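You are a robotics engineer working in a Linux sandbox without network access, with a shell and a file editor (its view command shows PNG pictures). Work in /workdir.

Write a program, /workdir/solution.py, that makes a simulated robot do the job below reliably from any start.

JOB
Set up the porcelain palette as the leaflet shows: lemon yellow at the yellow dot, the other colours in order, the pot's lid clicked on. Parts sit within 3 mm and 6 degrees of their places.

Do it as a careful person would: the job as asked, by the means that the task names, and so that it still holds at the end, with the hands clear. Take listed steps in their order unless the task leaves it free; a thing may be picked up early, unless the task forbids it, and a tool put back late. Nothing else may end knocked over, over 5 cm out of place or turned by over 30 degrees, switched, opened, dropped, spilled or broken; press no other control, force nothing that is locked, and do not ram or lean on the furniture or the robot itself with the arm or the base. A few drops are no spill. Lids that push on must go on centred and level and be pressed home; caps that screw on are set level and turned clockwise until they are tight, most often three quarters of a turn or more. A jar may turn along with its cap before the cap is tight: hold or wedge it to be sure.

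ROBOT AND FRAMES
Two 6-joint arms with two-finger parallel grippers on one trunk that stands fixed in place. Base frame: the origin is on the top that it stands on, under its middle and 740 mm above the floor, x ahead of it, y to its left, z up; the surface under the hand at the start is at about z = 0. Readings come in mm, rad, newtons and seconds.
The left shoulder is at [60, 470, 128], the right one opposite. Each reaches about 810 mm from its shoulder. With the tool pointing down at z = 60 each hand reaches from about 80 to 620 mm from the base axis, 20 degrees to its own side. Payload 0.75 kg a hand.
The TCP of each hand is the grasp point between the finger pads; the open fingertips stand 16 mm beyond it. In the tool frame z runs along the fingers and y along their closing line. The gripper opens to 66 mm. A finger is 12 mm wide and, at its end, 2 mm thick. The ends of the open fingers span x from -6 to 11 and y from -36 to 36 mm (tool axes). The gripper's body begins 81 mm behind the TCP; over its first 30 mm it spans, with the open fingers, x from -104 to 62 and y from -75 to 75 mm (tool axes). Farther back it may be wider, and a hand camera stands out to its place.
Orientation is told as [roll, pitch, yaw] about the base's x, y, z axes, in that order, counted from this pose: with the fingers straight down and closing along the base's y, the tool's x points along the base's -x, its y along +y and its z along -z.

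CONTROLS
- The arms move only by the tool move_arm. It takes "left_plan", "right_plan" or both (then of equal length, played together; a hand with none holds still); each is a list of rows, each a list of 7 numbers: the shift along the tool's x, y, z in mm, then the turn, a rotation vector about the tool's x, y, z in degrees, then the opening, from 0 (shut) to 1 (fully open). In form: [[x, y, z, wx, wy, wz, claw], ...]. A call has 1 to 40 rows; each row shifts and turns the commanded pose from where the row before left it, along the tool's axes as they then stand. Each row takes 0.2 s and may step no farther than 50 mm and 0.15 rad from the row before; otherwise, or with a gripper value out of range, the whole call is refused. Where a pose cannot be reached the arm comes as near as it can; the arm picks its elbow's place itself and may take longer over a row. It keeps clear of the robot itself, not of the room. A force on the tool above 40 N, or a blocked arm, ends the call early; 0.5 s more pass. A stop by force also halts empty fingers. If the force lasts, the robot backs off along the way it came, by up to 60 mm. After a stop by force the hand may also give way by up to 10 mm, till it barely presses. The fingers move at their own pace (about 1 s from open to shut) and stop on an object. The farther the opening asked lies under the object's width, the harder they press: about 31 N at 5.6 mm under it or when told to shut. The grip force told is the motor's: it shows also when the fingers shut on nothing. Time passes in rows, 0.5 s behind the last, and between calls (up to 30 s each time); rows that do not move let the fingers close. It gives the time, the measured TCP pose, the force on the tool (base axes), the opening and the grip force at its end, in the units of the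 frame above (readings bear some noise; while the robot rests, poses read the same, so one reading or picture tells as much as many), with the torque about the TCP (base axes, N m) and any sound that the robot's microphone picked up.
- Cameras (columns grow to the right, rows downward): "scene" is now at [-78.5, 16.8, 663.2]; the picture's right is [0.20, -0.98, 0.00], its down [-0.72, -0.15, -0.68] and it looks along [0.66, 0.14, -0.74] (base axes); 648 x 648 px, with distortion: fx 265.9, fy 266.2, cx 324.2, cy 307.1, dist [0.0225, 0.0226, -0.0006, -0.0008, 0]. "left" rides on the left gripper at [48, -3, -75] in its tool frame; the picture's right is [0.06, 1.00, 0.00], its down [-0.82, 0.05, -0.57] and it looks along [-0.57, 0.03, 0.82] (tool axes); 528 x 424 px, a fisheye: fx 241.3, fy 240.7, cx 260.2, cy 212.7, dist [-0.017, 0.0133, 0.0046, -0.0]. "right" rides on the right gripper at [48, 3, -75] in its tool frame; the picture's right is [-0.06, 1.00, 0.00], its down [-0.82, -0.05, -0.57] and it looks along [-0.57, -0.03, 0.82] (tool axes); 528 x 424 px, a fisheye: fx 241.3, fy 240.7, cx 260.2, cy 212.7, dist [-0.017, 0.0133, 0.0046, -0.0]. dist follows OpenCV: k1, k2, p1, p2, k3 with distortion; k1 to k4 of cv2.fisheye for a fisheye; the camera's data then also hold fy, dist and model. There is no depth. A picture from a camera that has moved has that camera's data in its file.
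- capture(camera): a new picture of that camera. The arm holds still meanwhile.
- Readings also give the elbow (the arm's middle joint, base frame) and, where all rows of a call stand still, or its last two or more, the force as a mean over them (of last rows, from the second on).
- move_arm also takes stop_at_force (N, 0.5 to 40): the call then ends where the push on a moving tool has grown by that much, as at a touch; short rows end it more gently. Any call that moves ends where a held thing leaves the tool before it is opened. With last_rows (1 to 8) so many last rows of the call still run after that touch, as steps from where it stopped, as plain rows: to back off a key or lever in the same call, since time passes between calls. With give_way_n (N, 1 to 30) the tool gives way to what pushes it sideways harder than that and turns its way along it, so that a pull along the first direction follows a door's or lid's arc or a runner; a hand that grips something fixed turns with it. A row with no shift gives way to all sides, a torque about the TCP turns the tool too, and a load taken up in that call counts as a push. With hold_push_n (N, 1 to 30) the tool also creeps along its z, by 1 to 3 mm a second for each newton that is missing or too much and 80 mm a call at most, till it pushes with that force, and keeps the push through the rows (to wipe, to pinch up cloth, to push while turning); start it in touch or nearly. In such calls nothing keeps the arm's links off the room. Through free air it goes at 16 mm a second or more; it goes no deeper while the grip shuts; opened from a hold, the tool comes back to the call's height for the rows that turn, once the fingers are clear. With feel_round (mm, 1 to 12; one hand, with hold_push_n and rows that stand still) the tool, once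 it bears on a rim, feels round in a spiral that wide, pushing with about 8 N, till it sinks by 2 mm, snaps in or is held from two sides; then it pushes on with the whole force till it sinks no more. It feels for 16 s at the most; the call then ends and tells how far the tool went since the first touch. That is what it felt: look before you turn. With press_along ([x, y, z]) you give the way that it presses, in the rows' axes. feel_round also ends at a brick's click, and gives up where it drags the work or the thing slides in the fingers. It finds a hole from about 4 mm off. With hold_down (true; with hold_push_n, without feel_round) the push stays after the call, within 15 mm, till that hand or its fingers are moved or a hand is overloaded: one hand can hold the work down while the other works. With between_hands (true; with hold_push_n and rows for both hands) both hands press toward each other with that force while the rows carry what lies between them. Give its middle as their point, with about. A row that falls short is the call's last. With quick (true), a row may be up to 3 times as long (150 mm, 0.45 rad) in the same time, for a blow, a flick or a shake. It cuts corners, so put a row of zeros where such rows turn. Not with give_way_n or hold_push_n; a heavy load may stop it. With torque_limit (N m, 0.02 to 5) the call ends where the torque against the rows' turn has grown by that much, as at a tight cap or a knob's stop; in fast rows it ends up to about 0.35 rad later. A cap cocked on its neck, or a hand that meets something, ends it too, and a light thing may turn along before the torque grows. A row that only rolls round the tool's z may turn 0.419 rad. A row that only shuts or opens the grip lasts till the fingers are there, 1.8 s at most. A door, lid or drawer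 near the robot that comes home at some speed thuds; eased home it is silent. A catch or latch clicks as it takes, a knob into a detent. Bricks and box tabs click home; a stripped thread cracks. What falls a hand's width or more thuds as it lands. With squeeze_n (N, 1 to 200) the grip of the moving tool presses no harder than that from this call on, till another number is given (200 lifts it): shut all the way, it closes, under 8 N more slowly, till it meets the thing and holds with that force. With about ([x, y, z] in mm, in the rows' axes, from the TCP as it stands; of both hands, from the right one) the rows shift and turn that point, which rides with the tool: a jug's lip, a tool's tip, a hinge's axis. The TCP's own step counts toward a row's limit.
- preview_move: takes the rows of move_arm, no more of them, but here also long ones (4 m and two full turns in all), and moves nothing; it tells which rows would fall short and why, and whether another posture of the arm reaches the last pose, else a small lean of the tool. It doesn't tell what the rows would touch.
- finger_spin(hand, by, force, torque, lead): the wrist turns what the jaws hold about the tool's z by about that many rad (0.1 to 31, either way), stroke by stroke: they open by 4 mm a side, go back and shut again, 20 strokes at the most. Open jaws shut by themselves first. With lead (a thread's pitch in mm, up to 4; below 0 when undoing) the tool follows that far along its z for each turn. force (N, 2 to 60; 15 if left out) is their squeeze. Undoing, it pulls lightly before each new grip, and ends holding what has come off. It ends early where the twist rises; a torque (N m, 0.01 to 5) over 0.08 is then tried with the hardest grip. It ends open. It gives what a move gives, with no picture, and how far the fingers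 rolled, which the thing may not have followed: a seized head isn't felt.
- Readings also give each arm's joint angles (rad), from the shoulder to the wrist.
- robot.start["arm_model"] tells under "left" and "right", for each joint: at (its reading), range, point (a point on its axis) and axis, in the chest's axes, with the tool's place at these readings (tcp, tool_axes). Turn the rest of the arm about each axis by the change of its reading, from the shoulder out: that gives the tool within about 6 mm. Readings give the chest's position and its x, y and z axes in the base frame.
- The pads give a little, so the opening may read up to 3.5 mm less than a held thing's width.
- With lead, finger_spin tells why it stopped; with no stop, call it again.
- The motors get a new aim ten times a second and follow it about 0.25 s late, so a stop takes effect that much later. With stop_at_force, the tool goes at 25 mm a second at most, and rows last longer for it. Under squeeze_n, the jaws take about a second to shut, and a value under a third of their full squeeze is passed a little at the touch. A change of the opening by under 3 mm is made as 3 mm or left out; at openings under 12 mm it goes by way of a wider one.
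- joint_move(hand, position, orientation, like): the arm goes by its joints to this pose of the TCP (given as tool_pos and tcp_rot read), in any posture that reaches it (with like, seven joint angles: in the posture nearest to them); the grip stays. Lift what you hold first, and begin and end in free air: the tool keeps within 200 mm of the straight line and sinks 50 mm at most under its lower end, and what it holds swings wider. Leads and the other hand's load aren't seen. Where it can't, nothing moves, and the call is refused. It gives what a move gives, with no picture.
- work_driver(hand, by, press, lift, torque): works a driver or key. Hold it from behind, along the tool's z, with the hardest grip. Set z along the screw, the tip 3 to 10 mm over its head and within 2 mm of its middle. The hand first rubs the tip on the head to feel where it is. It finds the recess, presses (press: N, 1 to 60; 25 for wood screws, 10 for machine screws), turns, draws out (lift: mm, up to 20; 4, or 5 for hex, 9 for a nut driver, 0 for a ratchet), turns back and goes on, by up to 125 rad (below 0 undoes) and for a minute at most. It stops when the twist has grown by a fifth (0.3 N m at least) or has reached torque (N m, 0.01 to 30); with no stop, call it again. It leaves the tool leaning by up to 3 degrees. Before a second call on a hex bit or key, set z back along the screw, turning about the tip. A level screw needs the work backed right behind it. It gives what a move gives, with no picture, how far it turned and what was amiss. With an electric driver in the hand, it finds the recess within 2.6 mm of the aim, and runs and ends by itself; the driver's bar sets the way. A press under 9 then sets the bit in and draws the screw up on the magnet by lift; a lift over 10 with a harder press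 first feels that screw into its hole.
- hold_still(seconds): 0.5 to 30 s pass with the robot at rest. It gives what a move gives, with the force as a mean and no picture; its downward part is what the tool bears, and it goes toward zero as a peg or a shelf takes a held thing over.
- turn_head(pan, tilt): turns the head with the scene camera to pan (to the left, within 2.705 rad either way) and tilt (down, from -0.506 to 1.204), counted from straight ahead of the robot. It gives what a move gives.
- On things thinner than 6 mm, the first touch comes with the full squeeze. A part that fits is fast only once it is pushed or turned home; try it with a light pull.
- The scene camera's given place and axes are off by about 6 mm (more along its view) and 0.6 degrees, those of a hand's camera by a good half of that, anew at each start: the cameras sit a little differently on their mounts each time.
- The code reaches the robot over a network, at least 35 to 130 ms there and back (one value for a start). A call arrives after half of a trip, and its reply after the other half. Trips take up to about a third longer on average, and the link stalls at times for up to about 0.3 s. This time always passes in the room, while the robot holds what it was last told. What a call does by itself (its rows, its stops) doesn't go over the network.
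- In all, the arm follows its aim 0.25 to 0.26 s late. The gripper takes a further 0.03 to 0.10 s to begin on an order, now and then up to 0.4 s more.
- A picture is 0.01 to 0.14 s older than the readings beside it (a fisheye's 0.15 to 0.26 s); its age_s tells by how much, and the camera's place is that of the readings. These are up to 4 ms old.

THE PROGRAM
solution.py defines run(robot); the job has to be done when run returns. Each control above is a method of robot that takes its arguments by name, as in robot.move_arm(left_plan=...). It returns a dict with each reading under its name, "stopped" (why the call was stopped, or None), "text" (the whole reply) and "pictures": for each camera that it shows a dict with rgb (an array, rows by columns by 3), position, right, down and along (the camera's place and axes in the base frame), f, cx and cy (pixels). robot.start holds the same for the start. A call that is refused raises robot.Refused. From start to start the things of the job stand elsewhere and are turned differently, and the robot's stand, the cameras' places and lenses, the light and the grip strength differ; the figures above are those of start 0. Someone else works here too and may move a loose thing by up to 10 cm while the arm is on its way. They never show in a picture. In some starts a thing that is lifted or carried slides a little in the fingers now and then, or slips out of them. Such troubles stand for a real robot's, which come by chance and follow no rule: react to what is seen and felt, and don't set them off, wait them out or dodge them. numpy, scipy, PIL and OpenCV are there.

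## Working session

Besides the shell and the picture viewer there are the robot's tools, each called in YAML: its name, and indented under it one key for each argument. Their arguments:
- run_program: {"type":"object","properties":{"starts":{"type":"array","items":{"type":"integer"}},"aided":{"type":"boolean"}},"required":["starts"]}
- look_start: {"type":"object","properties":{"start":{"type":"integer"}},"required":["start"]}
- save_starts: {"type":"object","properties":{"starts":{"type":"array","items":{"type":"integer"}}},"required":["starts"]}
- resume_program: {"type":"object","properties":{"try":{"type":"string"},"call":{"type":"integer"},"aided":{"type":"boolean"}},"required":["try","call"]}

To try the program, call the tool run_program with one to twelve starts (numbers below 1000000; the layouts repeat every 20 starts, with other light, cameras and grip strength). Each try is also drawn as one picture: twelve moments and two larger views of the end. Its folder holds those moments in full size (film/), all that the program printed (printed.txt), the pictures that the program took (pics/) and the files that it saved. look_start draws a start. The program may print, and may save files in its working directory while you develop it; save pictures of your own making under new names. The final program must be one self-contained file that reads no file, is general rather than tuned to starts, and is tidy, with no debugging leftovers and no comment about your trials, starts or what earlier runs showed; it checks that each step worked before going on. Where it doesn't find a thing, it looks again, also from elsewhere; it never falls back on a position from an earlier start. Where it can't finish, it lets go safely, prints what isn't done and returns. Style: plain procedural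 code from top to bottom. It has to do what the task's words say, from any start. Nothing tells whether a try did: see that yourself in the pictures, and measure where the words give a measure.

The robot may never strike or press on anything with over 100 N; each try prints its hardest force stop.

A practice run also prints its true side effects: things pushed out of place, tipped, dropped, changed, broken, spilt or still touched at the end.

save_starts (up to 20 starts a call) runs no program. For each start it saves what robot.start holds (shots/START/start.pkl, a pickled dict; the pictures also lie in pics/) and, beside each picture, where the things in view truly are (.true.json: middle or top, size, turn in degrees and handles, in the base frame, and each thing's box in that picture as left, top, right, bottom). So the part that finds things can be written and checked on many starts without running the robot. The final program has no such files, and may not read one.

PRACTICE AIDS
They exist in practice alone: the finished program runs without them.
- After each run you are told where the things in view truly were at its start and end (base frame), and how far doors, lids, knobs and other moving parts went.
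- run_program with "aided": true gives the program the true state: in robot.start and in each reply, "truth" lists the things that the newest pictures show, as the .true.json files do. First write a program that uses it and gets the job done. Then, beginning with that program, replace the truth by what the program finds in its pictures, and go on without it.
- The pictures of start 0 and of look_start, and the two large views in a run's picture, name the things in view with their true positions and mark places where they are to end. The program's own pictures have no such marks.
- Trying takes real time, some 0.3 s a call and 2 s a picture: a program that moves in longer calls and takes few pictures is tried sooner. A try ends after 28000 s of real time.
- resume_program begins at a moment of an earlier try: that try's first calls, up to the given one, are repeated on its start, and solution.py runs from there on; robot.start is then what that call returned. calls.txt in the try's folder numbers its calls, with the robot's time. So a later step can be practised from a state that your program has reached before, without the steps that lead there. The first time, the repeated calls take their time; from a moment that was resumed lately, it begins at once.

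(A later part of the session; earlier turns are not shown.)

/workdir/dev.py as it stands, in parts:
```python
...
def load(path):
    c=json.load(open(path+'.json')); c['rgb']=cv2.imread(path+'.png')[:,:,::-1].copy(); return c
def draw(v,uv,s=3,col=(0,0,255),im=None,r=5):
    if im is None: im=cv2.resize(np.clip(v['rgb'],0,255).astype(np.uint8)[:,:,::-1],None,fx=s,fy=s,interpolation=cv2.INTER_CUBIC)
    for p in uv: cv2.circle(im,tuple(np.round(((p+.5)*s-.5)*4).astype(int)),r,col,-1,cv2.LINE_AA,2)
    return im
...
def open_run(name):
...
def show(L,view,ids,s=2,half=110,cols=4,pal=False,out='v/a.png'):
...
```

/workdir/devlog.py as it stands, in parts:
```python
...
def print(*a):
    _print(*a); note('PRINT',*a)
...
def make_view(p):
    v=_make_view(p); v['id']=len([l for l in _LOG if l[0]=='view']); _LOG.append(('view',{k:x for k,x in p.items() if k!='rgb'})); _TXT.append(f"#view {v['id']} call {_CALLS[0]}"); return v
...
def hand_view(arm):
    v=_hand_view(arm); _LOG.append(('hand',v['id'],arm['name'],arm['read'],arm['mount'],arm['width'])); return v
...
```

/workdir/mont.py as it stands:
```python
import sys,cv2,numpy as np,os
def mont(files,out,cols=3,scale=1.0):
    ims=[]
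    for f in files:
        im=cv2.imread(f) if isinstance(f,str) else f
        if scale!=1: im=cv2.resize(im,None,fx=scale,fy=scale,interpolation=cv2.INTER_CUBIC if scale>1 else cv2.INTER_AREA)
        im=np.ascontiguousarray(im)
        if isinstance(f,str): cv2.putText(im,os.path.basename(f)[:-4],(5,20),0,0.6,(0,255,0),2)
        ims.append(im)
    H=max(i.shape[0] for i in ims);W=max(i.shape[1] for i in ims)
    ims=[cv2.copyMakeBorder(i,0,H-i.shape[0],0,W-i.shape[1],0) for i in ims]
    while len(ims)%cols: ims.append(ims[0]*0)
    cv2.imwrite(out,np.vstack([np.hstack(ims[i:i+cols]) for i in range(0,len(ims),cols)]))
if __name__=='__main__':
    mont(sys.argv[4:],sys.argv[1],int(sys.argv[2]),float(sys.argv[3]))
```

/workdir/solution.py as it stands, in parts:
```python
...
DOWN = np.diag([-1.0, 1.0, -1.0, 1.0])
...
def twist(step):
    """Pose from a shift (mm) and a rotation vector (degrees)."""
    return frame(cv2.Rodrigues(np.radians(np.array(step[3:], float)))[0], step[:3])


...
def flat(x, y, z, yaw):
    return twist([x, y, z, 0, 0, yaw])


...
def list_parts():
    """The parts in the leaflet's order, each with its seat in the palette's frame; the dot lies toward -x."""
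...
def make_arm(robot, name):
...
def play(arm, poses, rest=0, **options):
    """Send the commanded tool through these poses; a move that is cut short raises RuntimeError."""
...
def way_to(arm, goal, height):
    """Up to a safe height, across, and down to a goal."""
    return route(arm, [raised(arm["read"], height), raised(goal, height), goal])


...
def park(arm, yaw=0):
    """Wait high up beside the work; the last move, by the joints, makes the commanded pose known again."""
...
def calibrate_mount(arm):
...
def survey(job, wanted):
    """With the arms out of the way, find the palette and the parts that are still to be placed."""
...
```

View /workdir/start0/pics/000_scene.png

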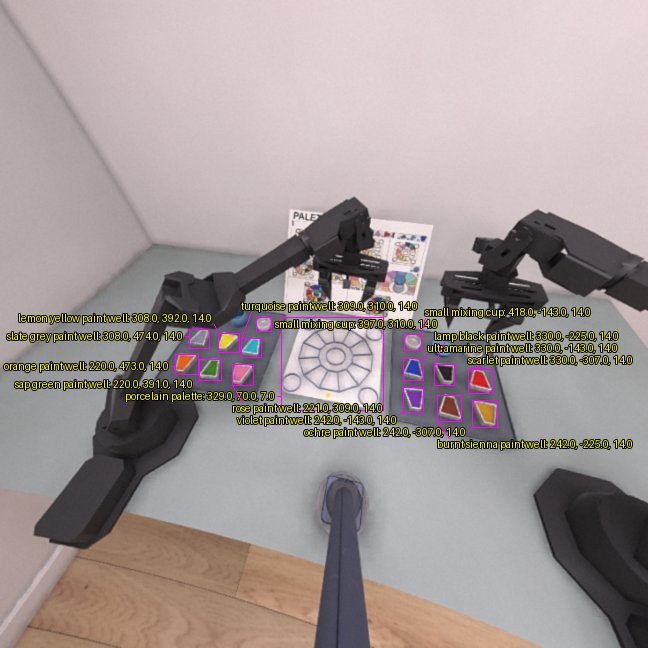

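```bash
cd /workdir && grep -n "=====" runs/012_start0/notes.txt; sed -n '/===== cup 1/,$p' runs/012_start0/notes.txt | grep -v "^settle" | cut -c1-190
```

```text
5:===== lemon yellow
48:===== ochre
91:===== orange
148:===== scarlet
249:===== rose
294:===== violet
334:===== ultramarine
378:===== turquoise
421:===== sap green
467:===== burnt sienna
511:===== slate grey
556:===== lamp black
598:===== cup 1
653:===== cup 2
691:===== cup 3
731:===== cup 4
776:===== pot
814:===== lid
===== cup 1
#view 124 call 597
survey [331.8  68.1] 0.12 (np.float32(0.771464), 686, 0.8727735368956743, array([ 0.5, -0. , -0. , -0. ], dtype=float32)) 7 7 0.95
plan left 0.01 True [0. 0. 0.]
#view 125 call 601
found {'cup 1': np.float64(0.63)}
first [399.2 473.2   1.7] [-0.6 -6.7 -3.9] [-1.8  0.4] 4.00 69 1.00
plan left 0.04 True [0. 0. 0.]
#view 126 call 606
second [396.7 473.1   0.6] [-2.4  0.1] 8.00 5 0.07 30.00
PRINT cup 1: not clearly seen; trying again
#view 127 call 611
survey [331.8  68.1] 0.14 (np.float32(0.77220136), 687, 0.8740458015267175, array([ 0.5, -0. , -0. , -0. ], dtype=float32)) 7 7 0.76
plan left 0.02 True [0. 0. 0.]
#view 128 call 615
found {'pot': np.float64(0.6), 'cup 1': np.float64(0.64)}
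first [398.4 306.2   1.2] [-1.  -0.7 -4.1] [-2.1  0.9] 3.99 70 1.00
plan left 0.04 True [0. 0. 0.]
#view 129 call 619
second [397.5 307.2   2.1] [-1.8  0.7] -0.01 52 0.73 19.71
gripped 42.80 31.00
#view 130 call 623
held [-0.   0.3  0.6  0.  -0.   0. ] [ 0.5  0.3  1.5  0.  -0.   0. ] 47 0.85
#view 131 call 625
part [-0.5 -0.   0.5 -0.4  0.7 -0. ] 47 0.84
palette [ 3.8 -5.2 -1.3 -0.9 -1.9  1.6] 168 0.67
#view 132 call 627
part [-0.5 -0.1  0.7 -0.6  0.9  4. ] 49 0.88
palette [-0.5  0.6  0.7 -0.1 -0.5  0. ] 109 0.69
off [-1.3 -0.3 23.5  0.7 -0.1  0. ]
#view 133 call 629
part [-0.5 -0.1  0.5 -0.7  0.8 -4. ] 48 0.84
palette [-0.3 -0.2  0.5 -0.2 -0.   0.1] 90 0.73
off [-0.7 -1.   8.5 -0.  -0.   0. ]
down -3 [ 0.2 -1.   6.1] [1.24, -1.34, -0.4]
down 3 [ 1.3 -0.3  0.4] [1.39, -0.86, 0.0]
down 7 [ 0.5  0.5 -3.5] [4.28, -2.55, 2.7]
down 11 [ 0.7  0.4 -3.8] [-1.72, 1.97, 5.53]
#view 134 call 637
part [-0.3  0.1  0.6  0.1  0.1 -4. ] 35 0.61
palette [-0.5  0.2  0.9 -0.5  1.2 -0.7] 62 0.63
seated? [ 1.5  0.2 -1.8 -1.5 -0.3  0.8] [ 1.1  0.3 -1.1 -1.4 -0.2 -3.2]
#view 135 call 640
part [ 0.  -0.2 -1.2  0.1  0.5 -0. ] 55 0.77
palette [ 0.4 -0.2  0.1 -0.1 -0.9  0.3] 102 0.74
RESULT cup 1 [-0.4 -0.4 -2.8  1.   0.5 -0.3]
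===== cup 2
#view 136 call 643
survey [331.9  68.1] 0.09 (np.float32(0.72771525), 654, 0.862796833773087, array([ 0.5, -0. , -0. , -0. ], dtype=float32)) 6 6 1.00
plan left 0.01 True [0. 0. 0.]
#view 137 call 647
found {'pot': np.float64(0.42)}
PRINT cup 2: not where it was seen; trying again
#view 138 call 652
survey [331.8  68.1] 0.09 (np.float32(0.7271026), 657, 0.866754617414248, array([ 0.5, -0. , -0. , -0. ], dtype=float32)) 6 6 0.99
plan left 0.01 True [0. 0. 0.]
#view 139 call 656
found {'pot': np.float64(0.43)}
PRINT cup 2: not where it was seen; trying again
#view 140 call 661
survey [331.9  68.1] 0.11 (np.float32(0.72842264), 655, 0.8641160949868074, array([ 0.5, -0. , -0. , -0. ], dtype=float32)) 6 6 0.99
plan left 0.01 True [0. 0. 0.]
#view 141 call 665
found {'pot': np.float64(0.43)}
PRINT cup 2: not where it was seen; trying again
#view 142 call 670
survey [331.8  68.1] 0.10 (np.float32(0.728258), 654, 0.862796833773087, array([ 0.5, -0. , -0.1, -0. ], dtype=float32)) 6 6 0.98
plan left 0.01 True [0. 0. 0.]
#view 143 call 674
found {'pot': np.float64(0.45)}
PRINT cup 2: not where it was seen; trying again
#view 144 call 679
survey [331.8  68.1] 0.10 (np.float32(0.7270284), 656, 0.8654353562005277, array([ 0.5, -0. , -0. , -0. ], dtype=float32)) 6 6 0.99
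plan left 0.01 True [0. 0. 0.]
#view 145 call 683
found {'pot': np.float64(0.44)}
PRINT cup 2: not where it was seen; trying again
#view 146 call 688
survey [331.9  68.1] 0.10 (np.float32(0.7268894), 657, 0.866754617414248, array([ 0.5, -0. , -0. , -0. ], dtype=float32)) 6 6 0.99
plan left 0.01 True [0. 0. 0.]
#view 147 call 692
found {'pot': np.float64(0.43)}
PRINT cup 2: not where it was seen; trying again
PRINT Not done: cup 2
===== cup 3
#view 148 call 697
survey [332.   68.1] 0.10 (np.float32(0.7272353), 655, 0.8641160949868074, array([ 0.5, -0. , -0. , -0. ], dtype=float32)) 6 6 1.07
plan right 0.30 True [  0.   0. -90.]
#view 149 call 701
found {'lid': np.float64(0.64), 'cup 3': np.float64(0.72)}
first [ 419.  -143.6    1.4] [-1.  -0.9 -3.9] [-0.5 -0.2] -4.00 66 0.92
plan right 0.04 True [  0.   0. -90.]
#view 150 call 705
second [ 419.2 -143.2    2. ] [-0.8 -0.3] -4.01 59 0.82 30.00
gripped 42.50 30.80
#view 151 call 709
held [-0.   0.5  0.6 -0.2  0.4 -4. ] [-0.   0.4  0.6 -0.2  0.4 -4. ] 47 0.84
#view 152 call 711
part [-0.  -0.4  0.7 -0.5  0.4 -0. ] 35 0.62
palette [-4.9  7.1 -0.2 -0.5 -0.1  3.3] 219 0.77
#view 153 call 713
part [-0.2 -0.4  0.6 -0.4  0.8  4. ] 38 0.67
palette [-0.2 -0.1  0.6  0.  -0.1 -0.1] 203 0.80
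off [ 0.3  1.3 26.6  0.1  0.1  0.2]
#view 154 call 716
part [-0.1 -0.5  0.8 -0.6  0.7 -0. ] 42 0.75
palette [-0.2  0.1 -0.1 -0.1  0.  -0.1] 177 0.80
off [ 0.3 -0.7  8.4 -0.2  0.   0. ]
down -3 [-1.1  0.3  5.5] [-0.33, -1.04, -0.95]
down 3 [-0.2  0.9  1.2] [0.87, 2.48, 1.59]
down 7 [ 0.4  0.9 -2.5] [1.63, 3.61, 2.83]
#view 155 call 720
part [-0.1 -0.3  0.6 -0.3  0.5 -0. ] 38 0.68
palette [ 0.1 -0.2 -0.2  0.   0.   0.2] 158 0.76
seated? [ 0.1  1.6 -2.3  0.4 -0.2 -0. ] [ 0.1  1.3 -1.8  0.1  0.3 -0. ]
#view 156 call 723
part [-0.2  1.1 -1.6 -0.1 -0.3  0. ] 56 0.77
palette [-0.3 -0.1  0.4 -0.   0.  -0. ] 249 0.81
RESULT cup 3 [ 0.1  1.1 -2.  -0.1 -0.3  0. ]
===== cup 4
#view 157 call 726
survey [331.9  68. ] 0.30 (np.float32(0.7120786), 613, 0.8385772913816689, array([ 0.5, -0. , -0. , -0. ], dtype=float32)) 5 5 1.05
plan right 1.56 True [  0. -20.   0.]
#view 158 call 730
found {'lid': np.float64(1.04), 'cup 4': np.float64(0.61)}
first [ 419.8 -310.4    0.8] [-4.5  2.8 -4.5] [-1.5  1.4] -4.00 61 0.81
plan right 1.40 True [  0. -20.   0.]
#view 159 call 734
second [ 420.1 -308.9    2.4] [-1.3  1.9] -0.01 63 0.84 30.00
gripped 42.80 30.60
#view 160 call 738
held [ 0.7 -0.   0.3  0.2 -0.5 -4. ] [-0.2 -0.   1.4  0.2 -0.5 -4. ] 48 0.84
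#view 161 call 740
part [-0.2 -0.3  0.2 -0.5 -0.1  0. ] 28 0.51
palette [-4.  -6.1 -3.3 -0.4 -0.9  2.7] 157 0.68
#view 162 call 745
part [-0.2  0.3  0.1  0.3 -0.   0. ] 39 0.68
palette [ 0.  -0.1  0.9 -0.1 -0.   0.1] 106 0.65
off [-0.1  0.5 23.4  0.1 -0.1  0.4]
#view 163 call 750
part [-0.1  0.1  0.   0.1 -0.1  0. ] 38 0.67
palette [-0.6  0.2 -0.1 -0.  -0.2  0.1] 89 0.79
off [-0.7 -0.1  7.8  0.4  0.3  0. ]
down -3 [2.  1.8 4.3] [7.02, 7.43, 0.57]
down 3 [ 1.2  2.1 -0. ] [6.86, 7.33, 2.53]
down 7 [ 1.4  2.2 -0.1] [-2.56, -2.77, 2.46]
#view 164 call 754
part [ 0.8  0.7 -0.3  1.  -1.   4. ] 36 0.64
palette [ 0.1  0.1 -0.2 -0.1 -0.2 -0.1] 75 0.74
seated? [ 3.1 -0.4 -0.4  0.1 -0.6 -0.2] [ 3.8  0.3 -0.6  1.1 -1.6  3.8]
#view 165 call 757
part [ 0.7 -0.9 -0.3  0.3  0.3 -4. ] 50 0.67
palette [ 0.3 -0.5  0.2 -0.1  0.1  0.1] 142 0.78
RESULT cup 4 [ 0.8 -0.4 -0.6  0.3  0.1 -4.1]
===== pot
#view 166 call 760
survey [332.   68.1] 0.36 (np.float32(0.6888097), 580, 0.8262108262108262, array([ 0.5, -0. , -0. , -0. ], dtype=float32)) 4 4 0.86
plan left 0.01 True [0. 0. 0.]
#view 167 call 764
found {'cup 2': np.float64(0.72)}
PRINT pot: not where it was seen; trying again
#view 168 call 769
survey [332.   68.1] 0.36 (np.float32(0.687617), 574, 0.8176638176638177, array([ 0.5, -0. , -0. , -0. ], dtype=float32)) 4 4 0.86
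plan left 0.02 True [0. 0. 0.]
#view 169 call 773
found {'cup 2': np.float64(0.73)}
PRINT pot: not where it was seen; trying again
#view 170 call 778
survey [332.   68.1] 0.36 (np.float32(0.6876641), 579, 0.8247863247863247, array([ 0.5, -0. , -0. , -0. ], dtype=float32)) 4 4 0.86
plan left 0.01 True [0. 0. 0.]
#view 171 call 782
found {'cup 2': np.float64(0.7)}
PRINT pot: not where it was seen; trying again
#view 172 call 787
survey [332.1  68.1] 0.36 (np.float32(0.6883116), 577, 0.8219373219373219, array([ 0.5, -0. , -0. , -0. ], dtype=float32)) 4 4 0.86
plan left 0.02 True [0. 0. 0.]
#view 173 call 791
found {'cup 2': np.float64(0.7)}
PRINT pot: not where it was seen; trying again
#view 174 call 796
survey [332.1  68.1] 0.36 (np.float32(0.68847483), 576, 0.8205128205128205, array([ 0.5, -0. , -0. , -0. ], dtype=float32)) 4 4 0.86
plan left 0.02 True [0. 0. 0.]
#view 175 call 800
found {'cup 2': np.float64(0.72)}
PRINT pot: not where it was seen; trying again
#view 176 call 805
survey [332.   68.1] 0.37 (np.float32(0.68614525), 581, 0.8276353276353277, array([ 0.5, -0. , -0. , -0. ], dtype=float32)) 4 4 0.85
plan left 0.02 True [0. 0. 0.]
#view 177 call 809
found {'cup 2': np.float64(0.7)}
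PRINT pot: not where it was seen; trying again
PRINT Not done: pot
===== lid
#view 178 call 814
survey [332.1  68.1] 0.37 (np.float32(0.68742764), 577, 0.8219373219373219, array([ 0.5, -0. , -0. , -0. ], dtype=float32)) 4 4 1.09
plan right 2.04 True [  0. -20.   0.]
#view 179 call 818
found {'lid': np.float64(0.98)}
first [ 416.3 -227.9    8.4] [ 0.5 -3.5  7.6] [-0.2  0.6] -0.00 52 1.00
plan right 1.84 True [  0. -20.   0.]
#view 180 call 823
second [ 415.3 -226.8    7.7] [-0.2  1.4] -4.00 52 1.00 30.00
gripped 54.70 31.30
#view 181 call 827
held [ 1.1 -0.2  0.3 -0.5 -0.3  4. ] [ 0.1 -0.2 -0.5 -0.5 -0.3  4. ] 40 1.00
#view 182 call 829
part [ 0.5 -0.5 -0.2  1.   0.3  4. ] 29 0.71
palette [ 1.5 -0.9 -0.7 -1.  -1.2  2.7] 250 0.72
#view 183 call 833
part [-0.2  0.2  0.7  2.   0.9  0. ] 29 0.71
palette [-0.6  0.1 -0.   0.2 -0.2  0.1] 222 0.70
off [ 0.2 -1.6 23.6 -0.   0.3 -0.2]
#view 184 call 835
part [ 0.1 -0.3  0.  -0.4  0.8 -0. ] 32 0.78
palette [ 0.   0.3 -0.1 -0.1  0.  -0.1] 220 0.69
off [-0.6 -0.  14.  -0.  -0.  -0. ]
down -3 [-0.4  0.9  8.3] [-1.82, -4.58, -1.01]
down 3 [-0.1  1.6  1. ] [5.38, 11.43, 1.36]
down 7 [-0.3  2.  -0.5] [4.13, 9.71, 1.72]
#view 185 call 839
part [-0.1  0.   0.2  0.5  0.6  4. ] 33 0.82
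palette [-0.3 -0.2  0.3 -0.  -0.1  0. ] 189 0.62
seated? [ 2.3  1.  -0.8  0.2 -0.9  0.1] [ 2.2  1.  -0.6  0.6 -0.3  4.1]
time_s: 1329.8
left_tool_pos: [329.9, 469.9, 255.6]
left_tcp_rot: [0.0, 0.014, 0.002]
left_wrist_force: [1.3, -0.7, 0.1]
left_mean force: [1.42, -0.21, -0.13]
left_ft_torque: [0.0, -0.01, 0.02]
left_grip_width: 66.0
left_grip_force: 0.1
left_joint angles: [0.0, -0.283, 0.0, 1.778, 0.0, 1.66, 0.0]
left_elbow: [34.0, 469.9, 433.1]
right_tool_pos: [334.7, 78.0, 32.3]
right_tcp_rot: [-0.016, -0.427, 1.038]
right_wrist_force: [-6.9, -13.9, 31.1]
right_mean force: [-1.62, -2.47, 17.78]
right_ft_torque: [-0.39, 0.04, -0.15]
right_grip_width: 54.4
right_grip_force: 30.7
right_joint angles: [1.122, 0.74, 0.0, 1.154, -0.07, 0.826, 0.122]
right_elbow: [167.1, -247.9, 309.0]
right joints allow a turn about the tool's z of: [2.793, -3.142]
chest position: [-0.1, 0.2, 128.0]
chest axes: [[1.0, 0.0, 0.0003], [0.0, 1.0, 0.0001], [-0.0003, -0.0001, 1.0]]
head pan, tilt: [0.202, 0.829]
#view 186 call 841
part [3.7 2.8 0.6 0.6 1.3 4. ] 13 0.30
palette [-0.2  0.3  0.1 -0.1 -0.  -0.1] 111 0.52
pressed [ 13.2   0.5 -32.8   0.1  -4.8   0. ] [ 16.9   3.3 -31.9   0.5  -3.5   4.1]
#view 187 call 844
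part [-0.1  0.7 -0.   1.2 -0.4  4. ] 10 0.24
palette [-0.2  0.5  0.4 -0.   0.1  0.1] 65 0.45
PRINT lid: the palette is not clearly seen; trying again
#view 188 call 849
survey [332.2  68.2] 0.35 (np.float32(0.68806195), 530, 0.7549857549857549, array([ 0.5, -0. , -0. , -0. ], dtype=float32)) 4 4 0.84
plan left 0.53 True [  0.   0. -30.]
#view 189 call 853
found {'lid': np.float64(0.93)}
first [335.2  76.   13.9] [-5.4 -2.3 12.2] [-1.5  2.2] -3.99 33 0.69
plan left 0.17 True [  0.   0. -30.]
#view 190 call 857
second [333.4  76.2  15.6] [1.6 7.6] -8.12 47 0.90 11.96
gripped 54.40 30.50
#view 191 call 862
held [-1.3 -1.   0.5 -1.3  0.4  0. ] [-1.  -0.8  0.2 -1.3  0.4  0. ] 35 0.83
#view 192 call 864
part [ 0.1 -0.  -1.  -0.4  0.3  0. ] 29 0.69
palette [ 3.   1.5 -5.4  1.   1.4  2. ] 150 0.43
PRINT lid: the palette is not clearly seen; trying again
TEXT 865 move_arm None ['heard: thud']
#view 193 call 869
survey [332.   68.2] 0.37 (np.float32(0.6874535), 525, 0.7478632478632479, array([ 0.5, -0. , -0. , -0. ], dtype=float32)) 4 4 0.87
plan left 0.01 True [0. 0. 0.]
#view 194 call 873
found {'lid': np.float64(1.01)}
first [315.4  66.1  17.4] [-1.9  0.1  3.5] [-2.   0.7] -4.00 48 1.00
plan left 0.08 True [0. 0. 0.]
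#view 195 call 877
second [315.2  66.9  16.9] [-6.4  1.7] -8.00 46 0.96 12.93
gripped 54.70 30.20
#view 196 call 881
held [-0.9 -0.3  0.6 -0.6 -1.8 -4. ] [-1.1 -0.3  1.4 -0.6 -1.8 -4. ] 36 0.86
#view 197 call 883
part [ 0.1 -0.1 -0.8  1.   0.9  0. ] 30 0.71
palette [13.9 -8.9 -0.3 -1.  -2.2  0.6] 118 0.36
PRINT lid: the palette is not clearly seen; trying again
TEXT 884 move_arm None ['heard: thud']
#view 198 call 888
survey [332.1  68.2] 0.37 (np.float32(0.68696916), 518, 0.7378917378917379, array([ 0.5, -0. , -0. , -0. ], dtype=float32)) 4 4 0.91
plan left 0.04 True [0. 0. 0.]
#view 199 call 892
found {'lid': np.float64(0.97)}
first [310.8  60.2  16.5] [-0.5  0.1 -1. ] [-2.9 -1.3] 4.00 48 1.00
plan left 0.09 True [0. 0. 0.]
#view 200 call 896
second [310.4  61.1  15.5] [-7.2 -1.3] -0.06 46 0.96 12.83
gripped 54.70 30.10
#view 201 call 900
held [-1.   0.2  0.4  1.2 -0.9  4. ] [-1.9  0.2 -1.1  1.2 -0.9  4. ] 30 0.71
#view 202 call 902
part [ 0.2 -0.3  0.2 -0.2 -0.1  0. ] 21 0.50
palette [ 0.1 -7.9 -2.9  0.3  1.   3.2] 107 0.32
PRINT lid: the palette is not clearly seen; trying again
TEXT 903 move_arm None ['heard: thud']
#view 203 call 907
survey [332.   68.1] 0.34 (np.float32(0.6871188), 529, 0.7535612535612536, array([ 0.5, -0. , -0. , -0. ], dtype=float32)) 4 4 1.06
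plan left 0.01 True [0. 0. 0.]
#view 204 call 911
found {'lid': np.float64(1.03)}
first [319.6  62.6  16.5] [0.8 0.5 0. ] [-1.5 -0.9] 0.00 52 1.00
plan left 0.02 True [0. 0. 0.]
#view 205 call 915
second [318.7  63.4  15.8] [-1. -0.] -4.00 43 0.83 19.13
gripped 54.70 31.20
#view 206 call 919
held [-0.1 -0.2  0.2 -0.5 -0.4 -4. ] [ 0.1 -0.2 -0.5 -0.5 -0.4 -4. ] 42 1.00
#view 207 call 921
part [ 0.3 -0.2  0.  -0.3 -0.   0. ] 22 0.52
palette [-0.4 -8.7 -4.5  0.8  0.6  3.5] 107 0.33
PRINT lid: the palette is not clearly seen; trying again
TEXT 922 move_arm None ['heard: thud']
#view 208 call 926
survey [332.   68.2] 0.35 (np.float32(0.6869839), 539, 0.7678062678062678, array([ 0.5, -0. , -0.1, -0. ], dtype=float32)) 4 4 1.08
plan left 0.01 True [0. 0. 0.]
#view 209 call 930
found {'lid': np.float64(1.02)}
first [321.1  63.7  16.5] [-0.6  1.  -0. ] [-1.2  0.3] -0.00 52 1.00
plan left 0.01 True [0. 0. 0.]
#view 210 call 934
second [320.4  64.7  15.6] [-2.7  0.6] -0.00 43 0.83 18.78
gripped 54.70 30.60
#view 211 call 938
held [-0.4 -0.2  0.6 -0.4  0.7  0. ] [-0.3 -0.2 -0.6 -0.4  0.7  0. ] 42 1.00
#view 212 call 940
part [ 0.6 -0.5  2.6 -0.1 -1.2  4. ] 17 0.41
palette [ 8.5 -7.2  0.2 -3.2 -1.9  0.6] 117 0.39
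PRINT lid: the palette is not clearly seen; trying again
PRINT Not done: lid
```

```bash
cd /workdir && cat > t14.py <<'E'
from dev import *
L,view=open_run('012')
show(L,view,[125,167,130,135,179,180],s=2.2,half=0,cols=3)
E
sed -i 's/s=2.2,half=0/s=1,half=0/' t14.py; python3 t14.py
```

```text
(no output)
```

View /workdir/v/a.png

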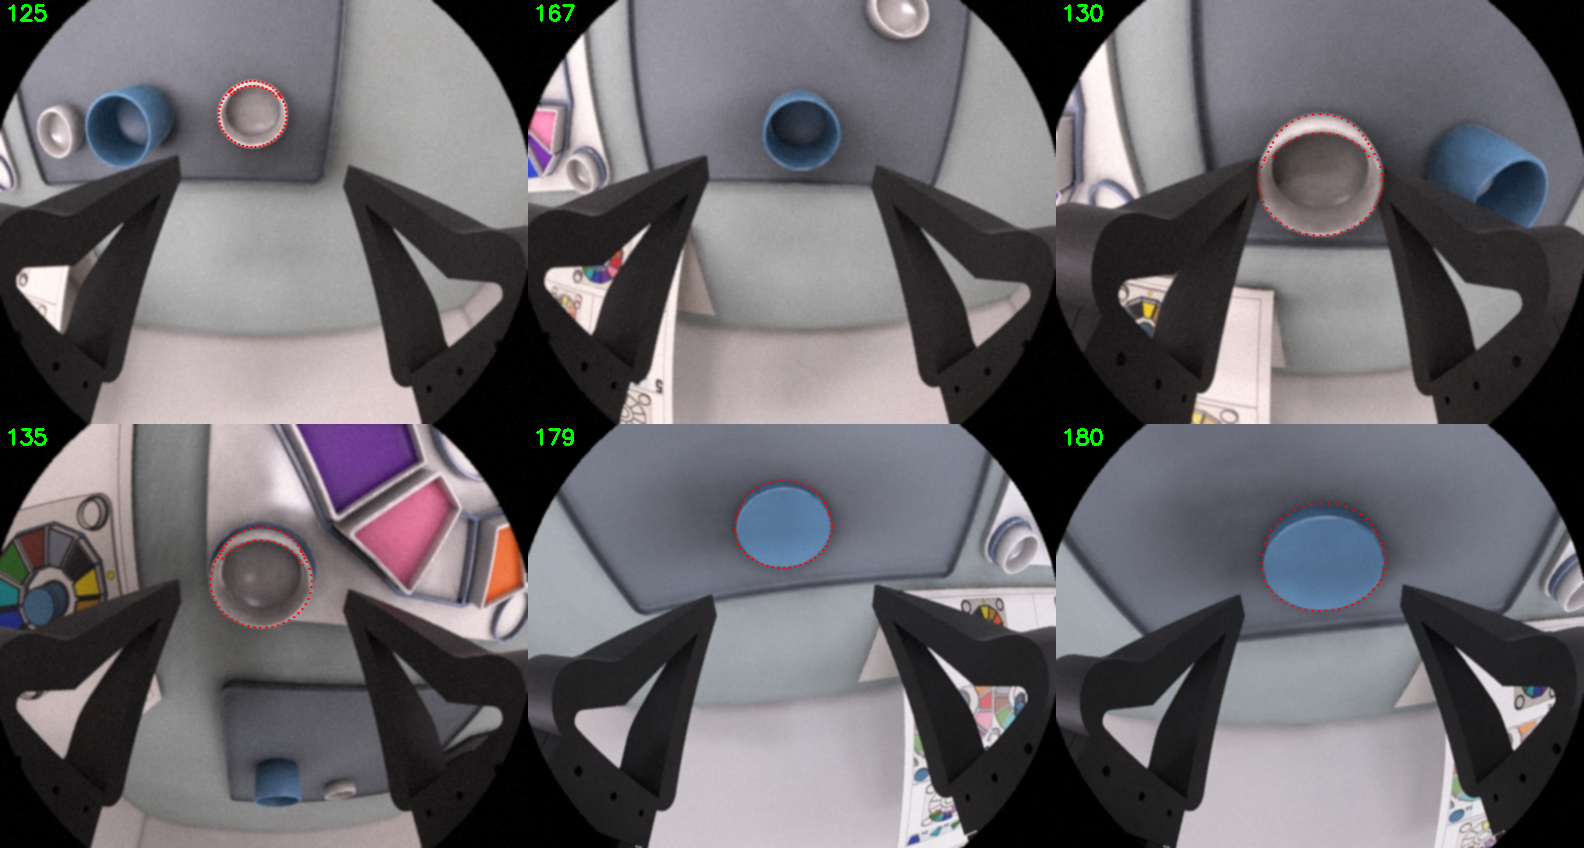

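```bash
cd /workdir && python3 - <<'E'
import json,glob
seen={}
for f in glob.glob('shots/*/pics/*.true.json')+glob.glob('shots/*/*.true.json'):
    d=json.load(open(f))
    things=d if isinstance(d,list) else d.get('things',d)
    for t in things:
        n=t['name'] if isinstance(t,dict) else t
        if isinstance(t,dict): seen.setdefault(n,[]).append((f,{k:v for k,v in t.items() if k not in('name','box')}))
for n,v in seen.items():
    if 'well' in n and 'lemon' not in n: continue
    print(n,len(v)); 
    for x in v[:3]: print('   ',x)
E
```

```text
porcelain palette 120
    ('shots/3/pics/000_scene.true.json', {'centre': [342.0, 82.0, 7.0], 'size': [258.0, 258.0, 14.0], 'yaw': -85.0, 'tilt': 0, 'foot_top_z': [0.0, 14.0]})
    ('shots/3/pics/000_right.true.json', {'centre': [342.0, 82.0, 7.0], 'size': [258.0, 258.0, 14.0], 'yaw': -85.0, 'tilt': 0, 'foot_top_z': [0.0, 14.0]})
    ('shots/3/pics/000_left.true.json', {'centre': [342.0, 82.0, 7.0], 'size': [258.0, 258.0, 14.0], 'yaw': -85.0, 'tilt': 0, 'foot_top_z': [0.0, 14.0]})
lemon yellow paint well 120
    ('shots/3/pics/000_scene.true.json', {'centre': [318.0, 390.0, 14.0], 'size': [49.0, 50.0, 20.0], 'yaw': -97.0, 'tilt': 0, 'foot_top_z': [4.0, 24.0]})
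    ('shots/3/pics/000_right.true.json', {'centre': [318.0, 390.0, 14.0], 'size': [49.0, 50.0, 20.0], 'yaw': -97.0, 'tilt': 0, 'foot_top_z': [4.0, 24.0]})
    ('shots/3/pics/000_left.true.json', {'centre': [318.0, 390.0, 14.0], 'size': [49.0, 50.0, 20.0], 'yaw': -97.0, 'tilt': 0, 'foot_top_z': [4.0, 24.0]})
small mixing cup 360
    ('shots/3/pics/000_scene.true.json', {'centre': [409.0, 470.0, 14.0], 'size': [44.0, 44.0, 20.0], 'yaw': -92.0, 'tilt': 0, 'foot_top_z': [4.0, 24.0]})
    ('shots/3/pics/000_scene.true.json', {'centre': [404.0, 306.0, 14.0], 'size': [44.0, 44.0, 20.0], 'yaw': -92.0, 'tilt': 0, 'foot_top_z': [4.0, 24.0]})
    ('shots/3/pics/000_scene.true.json', {'centre': [418.0, -143.0, 14.0], 'size': [44.0, 44.0, 20.0], 'yaw': -90.0, 'tilt': 0, 'foot_top_z': [4.0, 24.0]})
```

```bash
cd /workdir && cat > exp.py <<'E'

def run(robot):
    job = dict(robot=robot, arms=[make_arm(robot, name) for name in ("right", "left")], arm=None,
               parts=list_parts(), palette=None, leaflet=0.0)
    for arm in job["arms"]: calibrate_mount(arm)
    survey(job,job['parts'][-1])
    for part in job['parts'][-2:]:
        pose=part['pose'];arm=job['arms'][int(pose[1,3]>0)]
        for z,yaw,lean,dx in((110,0,0,0),(85,0,0,0),(85,0,-20,0),(85,60*np.sign(pose[1,3]),0,-30)):
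            play(arm,way_to(arm,flat(pose[0,3]+dx,pose[1,3],z,yaw)@DOWN@twist([0,0,0,0,lean,0]),110),rest=2)
            hand_view(arm)
        r=robot.capture(camera=arm['name']);make_view(r['pictures'][arm['name']])
        print([t for t in r['truth'] if 'well' not in str(t)])
        park(arm)
E
sh build.sh exp.py; cat > tail.py <<'E'
E
cat p[0-9]_*.py exp.py devlog.py > solution.py; cat build.sh
```

```text
cat p[0-9]_*.py "$@" > solution.py
```

run_program:
  starts: [3]
  aided: true

```text
start 3: the program ran to its end; ended at 43 s after 35 calls; force stops 0; side effects: none; picture: runs/015_start3/film.png
truly, at the start (base frame, mm): porcelain palette middle [342.0, 82.0, 7.0], turned -85.0 degrees; lemon yellow paint well middle [318.0, 390.0, 14.0], turned -97.0 degrees; ochre paint well middle [242.0, -307.0, 14.0], turned -90.0 degrees; orange paint well middle [233.0, 475.0, 14.0], turned -87.0 degrees; scarlet paint well middle [330.0, -307.0, 14.0], turned 85.0 degrees; rose paint well middle [228.0, 311.0, 14.0], turned -92.0 degrees; violet paint well middle [242.0, -143.0, 14.0], turned -85.0 degrees; ultramarine paint well middle [330.0, -143.0, 14.0], turned 85.0 degrees; turquoise paint well middle [316.0, 308.0, 14.0], turned 88.0 degrees; sap green paint well middle [230.0, 393.0, 14.0], turned 93.0 degrees; burnt sienna paint well middle [242.0, -225.0, 14.0], turned 85.0 degrees; slate grey paint well middle [321.0, 472.0, 14.0], turned 88.0 degrees; lamp black paint well middle [330.0, -225.0, 14.0], turned -85.0 degrees; small mixing cup middle [409.0, 470.0, 14.0], turned -92.0 degrees; small mixing cup middle [404.0, 306.0, 14.0], turned -92.0 degrees; small mixing cup middle [418.0, -143.0, 14.0], turned -90.0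 degrees
truly, at the end (base frame, mm): porcelain palette middle [342.0, 82.0, 7.0], turned -85.0 degrees; lemon yellow paint well middle [318.0, 390.0, 14.0], turned -97.0 degrees; ochre paint well middle [242.0, -307.0, 14.0], turned -90.0 degrees; orange paint well middle [233.0, 475.0, 14.0], turned -87.0 degrees; scarlet paint well middle [330.0, -307.0, 14.0], turned 85.0 degrees; rose paint well middle [228.0, 311.0, 14.0], turned -92.0 degrees; violet paint well middle [242.0, -143.0, 14.0], turned -85.0 degrees; ultramarine paint well middle [330.0, -143.0, 14.0], turned 85.0 degrees; turquoise paint well middle [316.0, 308.0, 14.0], turned 88.0 degrees; sap green paint well middle [230.0, 393.0, 14.0], turned 93.0 degrees; burnt sienna paint well middle [242.0, -225.0, 14.0], turned 85.0 degrees; slate grey paint well middle [321.0, 472.0, 14.0], turned 88.0 degrees; lamp black paint well middle [330.0, -225.0, 14.0], turned -85.0 degrees; small mixing cup middle [409.0, 470.0, 14.0], turned -92.0 degrees; small mixing cup middle [404.0, 306.0, 14.0], turned -92.0 degrees; small mixing cup middle [418.0, -143.0, 14.0], turned -90.0 degrees
[{'name': 'porcelain palette', 'centre': [342.0, 82.0, 7.0], 'size': [258.0, 258.0, 14.0], 'yaw': -85.0, 'tilt': 0, 'foot_top_z': [0.0, 14.0]}, {'name': 'small mixing cup', 'centre': [409.0, 470.0, 14.0], 'size': [44.0, 44.0, 20.0], 'yaw': -92.0, 'tilt': 0, 'foot_top_z': [4.0, 24.0]}, {'name': 'small mixing cup', 'centre': [404.0, 306.0, 14.0], 'size': [44.0, 44.0, 20.0], 'yaw': -92.0, 'tilt': 0, 'foot_top_z': [4.0, 24.0]}, {'name': 'small mixing cup', 'centre': [418.0, -143.0, 14.0], 'size': [44.0, 44.0, 20.0], 'yaw': -90.0, 'tilt': 0, 'foot_top_z': [4.0, 24.0]}]
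[{'name': 'porcelain palette', 'centre': [342.0, 82.0, 7.0], 'size': [258.0, 258.0, 14.0], 'yaw': -85.0, 'tilt': 0, 'foot_top_z': [0.0, 14.0]}, {'name': 'small mixing cup', 'centre': [409.0, 470.0, 14.0], 'size': [44.0, 44.0, 20.0], 'yaw': -92.0, 'tilt': 0, 'foot_top_z': [4.0, 24.0]}, {'name': 'small mixing cup', 'centre': [404.0, 306.0, 14.0], 'size': [44.0, 44.0, 20.0], 'yaw': -92.0, 'tilt': 0, 'foot_top_z': [4.0, 24.0]}, {'name': 'small mixing cup', 'centre': [418.0, -143.0, 14.0], 'size': [44.0, 44.0, 20.0], 'yaw': -90.0, 'tilt': 0, 'foot_top_z': [4.0, 24.0]}]
```

```bash
cd /workdir && cat > exp.py <<'E'

def run(robot):
    for pan,tilt in((1.6,0.5),(-1.4,0.5),(2.0,.4),(-1.8,.4)):
        robot.turn_head(pan=pan,tilt=tilt);robot.hold_still(seconds=.5)
        r=robot.capture(camera='scene');make_view(r['pictures']['scene'])
        print(len(r['truth']),[t for t in r['truth'] if 'pot' in t['name'] or 'lid' in t['name']])
E
cat p[0-9]_*.py exp.py devlog.py > solution.py
```

```text
(no output)
```

run_program:
  starts: [3]
  aided: true

```text
start 3: the program ran to its end; ended at 18 s after 12 calls; force stops 0; side effects: none; picture: runs/016_start3/film.png
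truly, at the start (base frame, mm): porcelain palette middle [342.0, 82.0, 7.0], turned -85.0 degrees; lemon yellow paint well middle [318.0, 390.0, 14.0], turned -97.0 degrees; ochre paint well middle [242.0, -307.0, 14.0], turned -90.0 degrees; orange paint well middle [233.0, 475.0, 14.0], turned -87.0 degrees; scarlet paint well middle [330.0, -307.0, 14.0], turned 85.0 degrees; rose paint well middle [228.0, 311.0, 14.0], turned -92.0 degrees; violet paint well middle [242.0, -143.0, 14.0], turned -85.0 degrees; ultramarine paint well middle [330.0, -143.0, 14.0], turned 85.0 degrees; turquoise paint well middle [316.0, 308.0, 14.0], turned 88.0 degrees; sap green paint well middle [230.0, 393.0, 14.0], turned 93.0 degrees; burnt sienna paint well middle [242.0, -225.0, 14.0], turned 85.0 degrees; slate grey paint well middle [321.0, 472.0, 14.0], turned 88.0 degrees; lamp black paint well middle [330.0, -225.0, 14.0], turned -85.0 degrees; small mixing cup middle [409.0, 470.0, 14.0], turned -92.0 degrees; small mixing cup middle [404.0, 306.0, 14.0], turned -92.0 degrees; small mixing cup middle [418.0, -143.0, 14.0], turned -90.0 degrees
truly, at the end (base frame, mm): porcelain palette middle [342.0, 82.0, 7.0], turned -85.0 degrees; lemon yellow paint well middle [318.0, 390.0, 14.0], turned -97.0 degrees; ochre paint well middle [242.0, -307.0, 14.0], turned -90.0 degrees; orange paint well middle [233.0, 475.0, 14.0], turned -87.0 degrees; scarlet paint well middle [330.0, -307.0, 14.0], turned 85.0 degrees; rose paint well middle [228.0, 311.0, 14.0], turned -92.0 degrees; violet paint well middle [242.0, -143.0, 14.0], turned -85.0 degrees; ultramarine paint well middle [330.0, -143.0, 14.0], turned 85.0 degrees; turquoise paint well middle [316.0, 308.0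, 14.0], turned 88.0 degrees; sap green paint well middle [230.0, 393.0, 14.0], turned 93.0 degrees; burnt sienna paint well middle [242.0, -225.0, 14.0], turned 85.0 degrees; slate grey paint well middle [321.0, 472.0, 14.0], turned 88.0 degrees; lamp black paint well middle [330.0, -225.0, 14.0], turned -85.0 degrees; small mixing cup middle [409.0, 470.0, 14.0], turned -92.0 degrees; small mixing cup middle [404.0, 306.0, 14.0], turned -92.0 degrees; small mixing cup middle [418.0, -143.0, 14.0], turned -90.0 degrees
16 []
16 []
16 []
16 []
```

```bash
cd /workdir && cat > t14.py <<'E'
from dev import *
L,view=open_run('015')
ims=[]
for i in range(3,13):
    if i in(7,12): continue
    v=view(i);im=draw(v,[],3)
    ims.append(im[30*3:230*3,160*3:360*3])
mont(ims,'v/a.png',4)
E
cat runs/015_start3/notes.txt | cut -c1-150; python3 t14.py
```

```text
#view 0 call 4
mount [ 48.4  -1.  -77.8] 0.99
#view 1 call 8
mount [ 45.4  -0.8 -75.7] 0.96
#view 2 call 13
survey [333.6  78.4] 4.69 (np.float32(0.8631495), 913, 0.9817204301075269, array([0.5, 0.1, 0.1, 0.1], dtype=float32)) 18 18 1.03
#view 3 call 15
#view 4 call 17
#view 5 call 19
#view 6 call 21
#view 7 call 22
PRINT [{'name': 'porcelain palette', 'centre': [342.0, 82.0, 7.0], 'size': [258.0, 258.0, 14.0], 'yaw': -85.0, 'tilt': 0, 'foot_top_z': [0.0, 14.0]}, 
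#view 8 call 26
#view 9 call 28
#view 10 call 30
#view 11 call 32
#view 12 call 33
PRINT [{'name': 'porcelain palette', 'centre': [342.0, 82.0, 7.0], 'size': [258.0, 258.0, 14.0], 'yaw': -85.0, 'tilt': 0, 'foot_top_z': [0.0, 14.0]}, 
```

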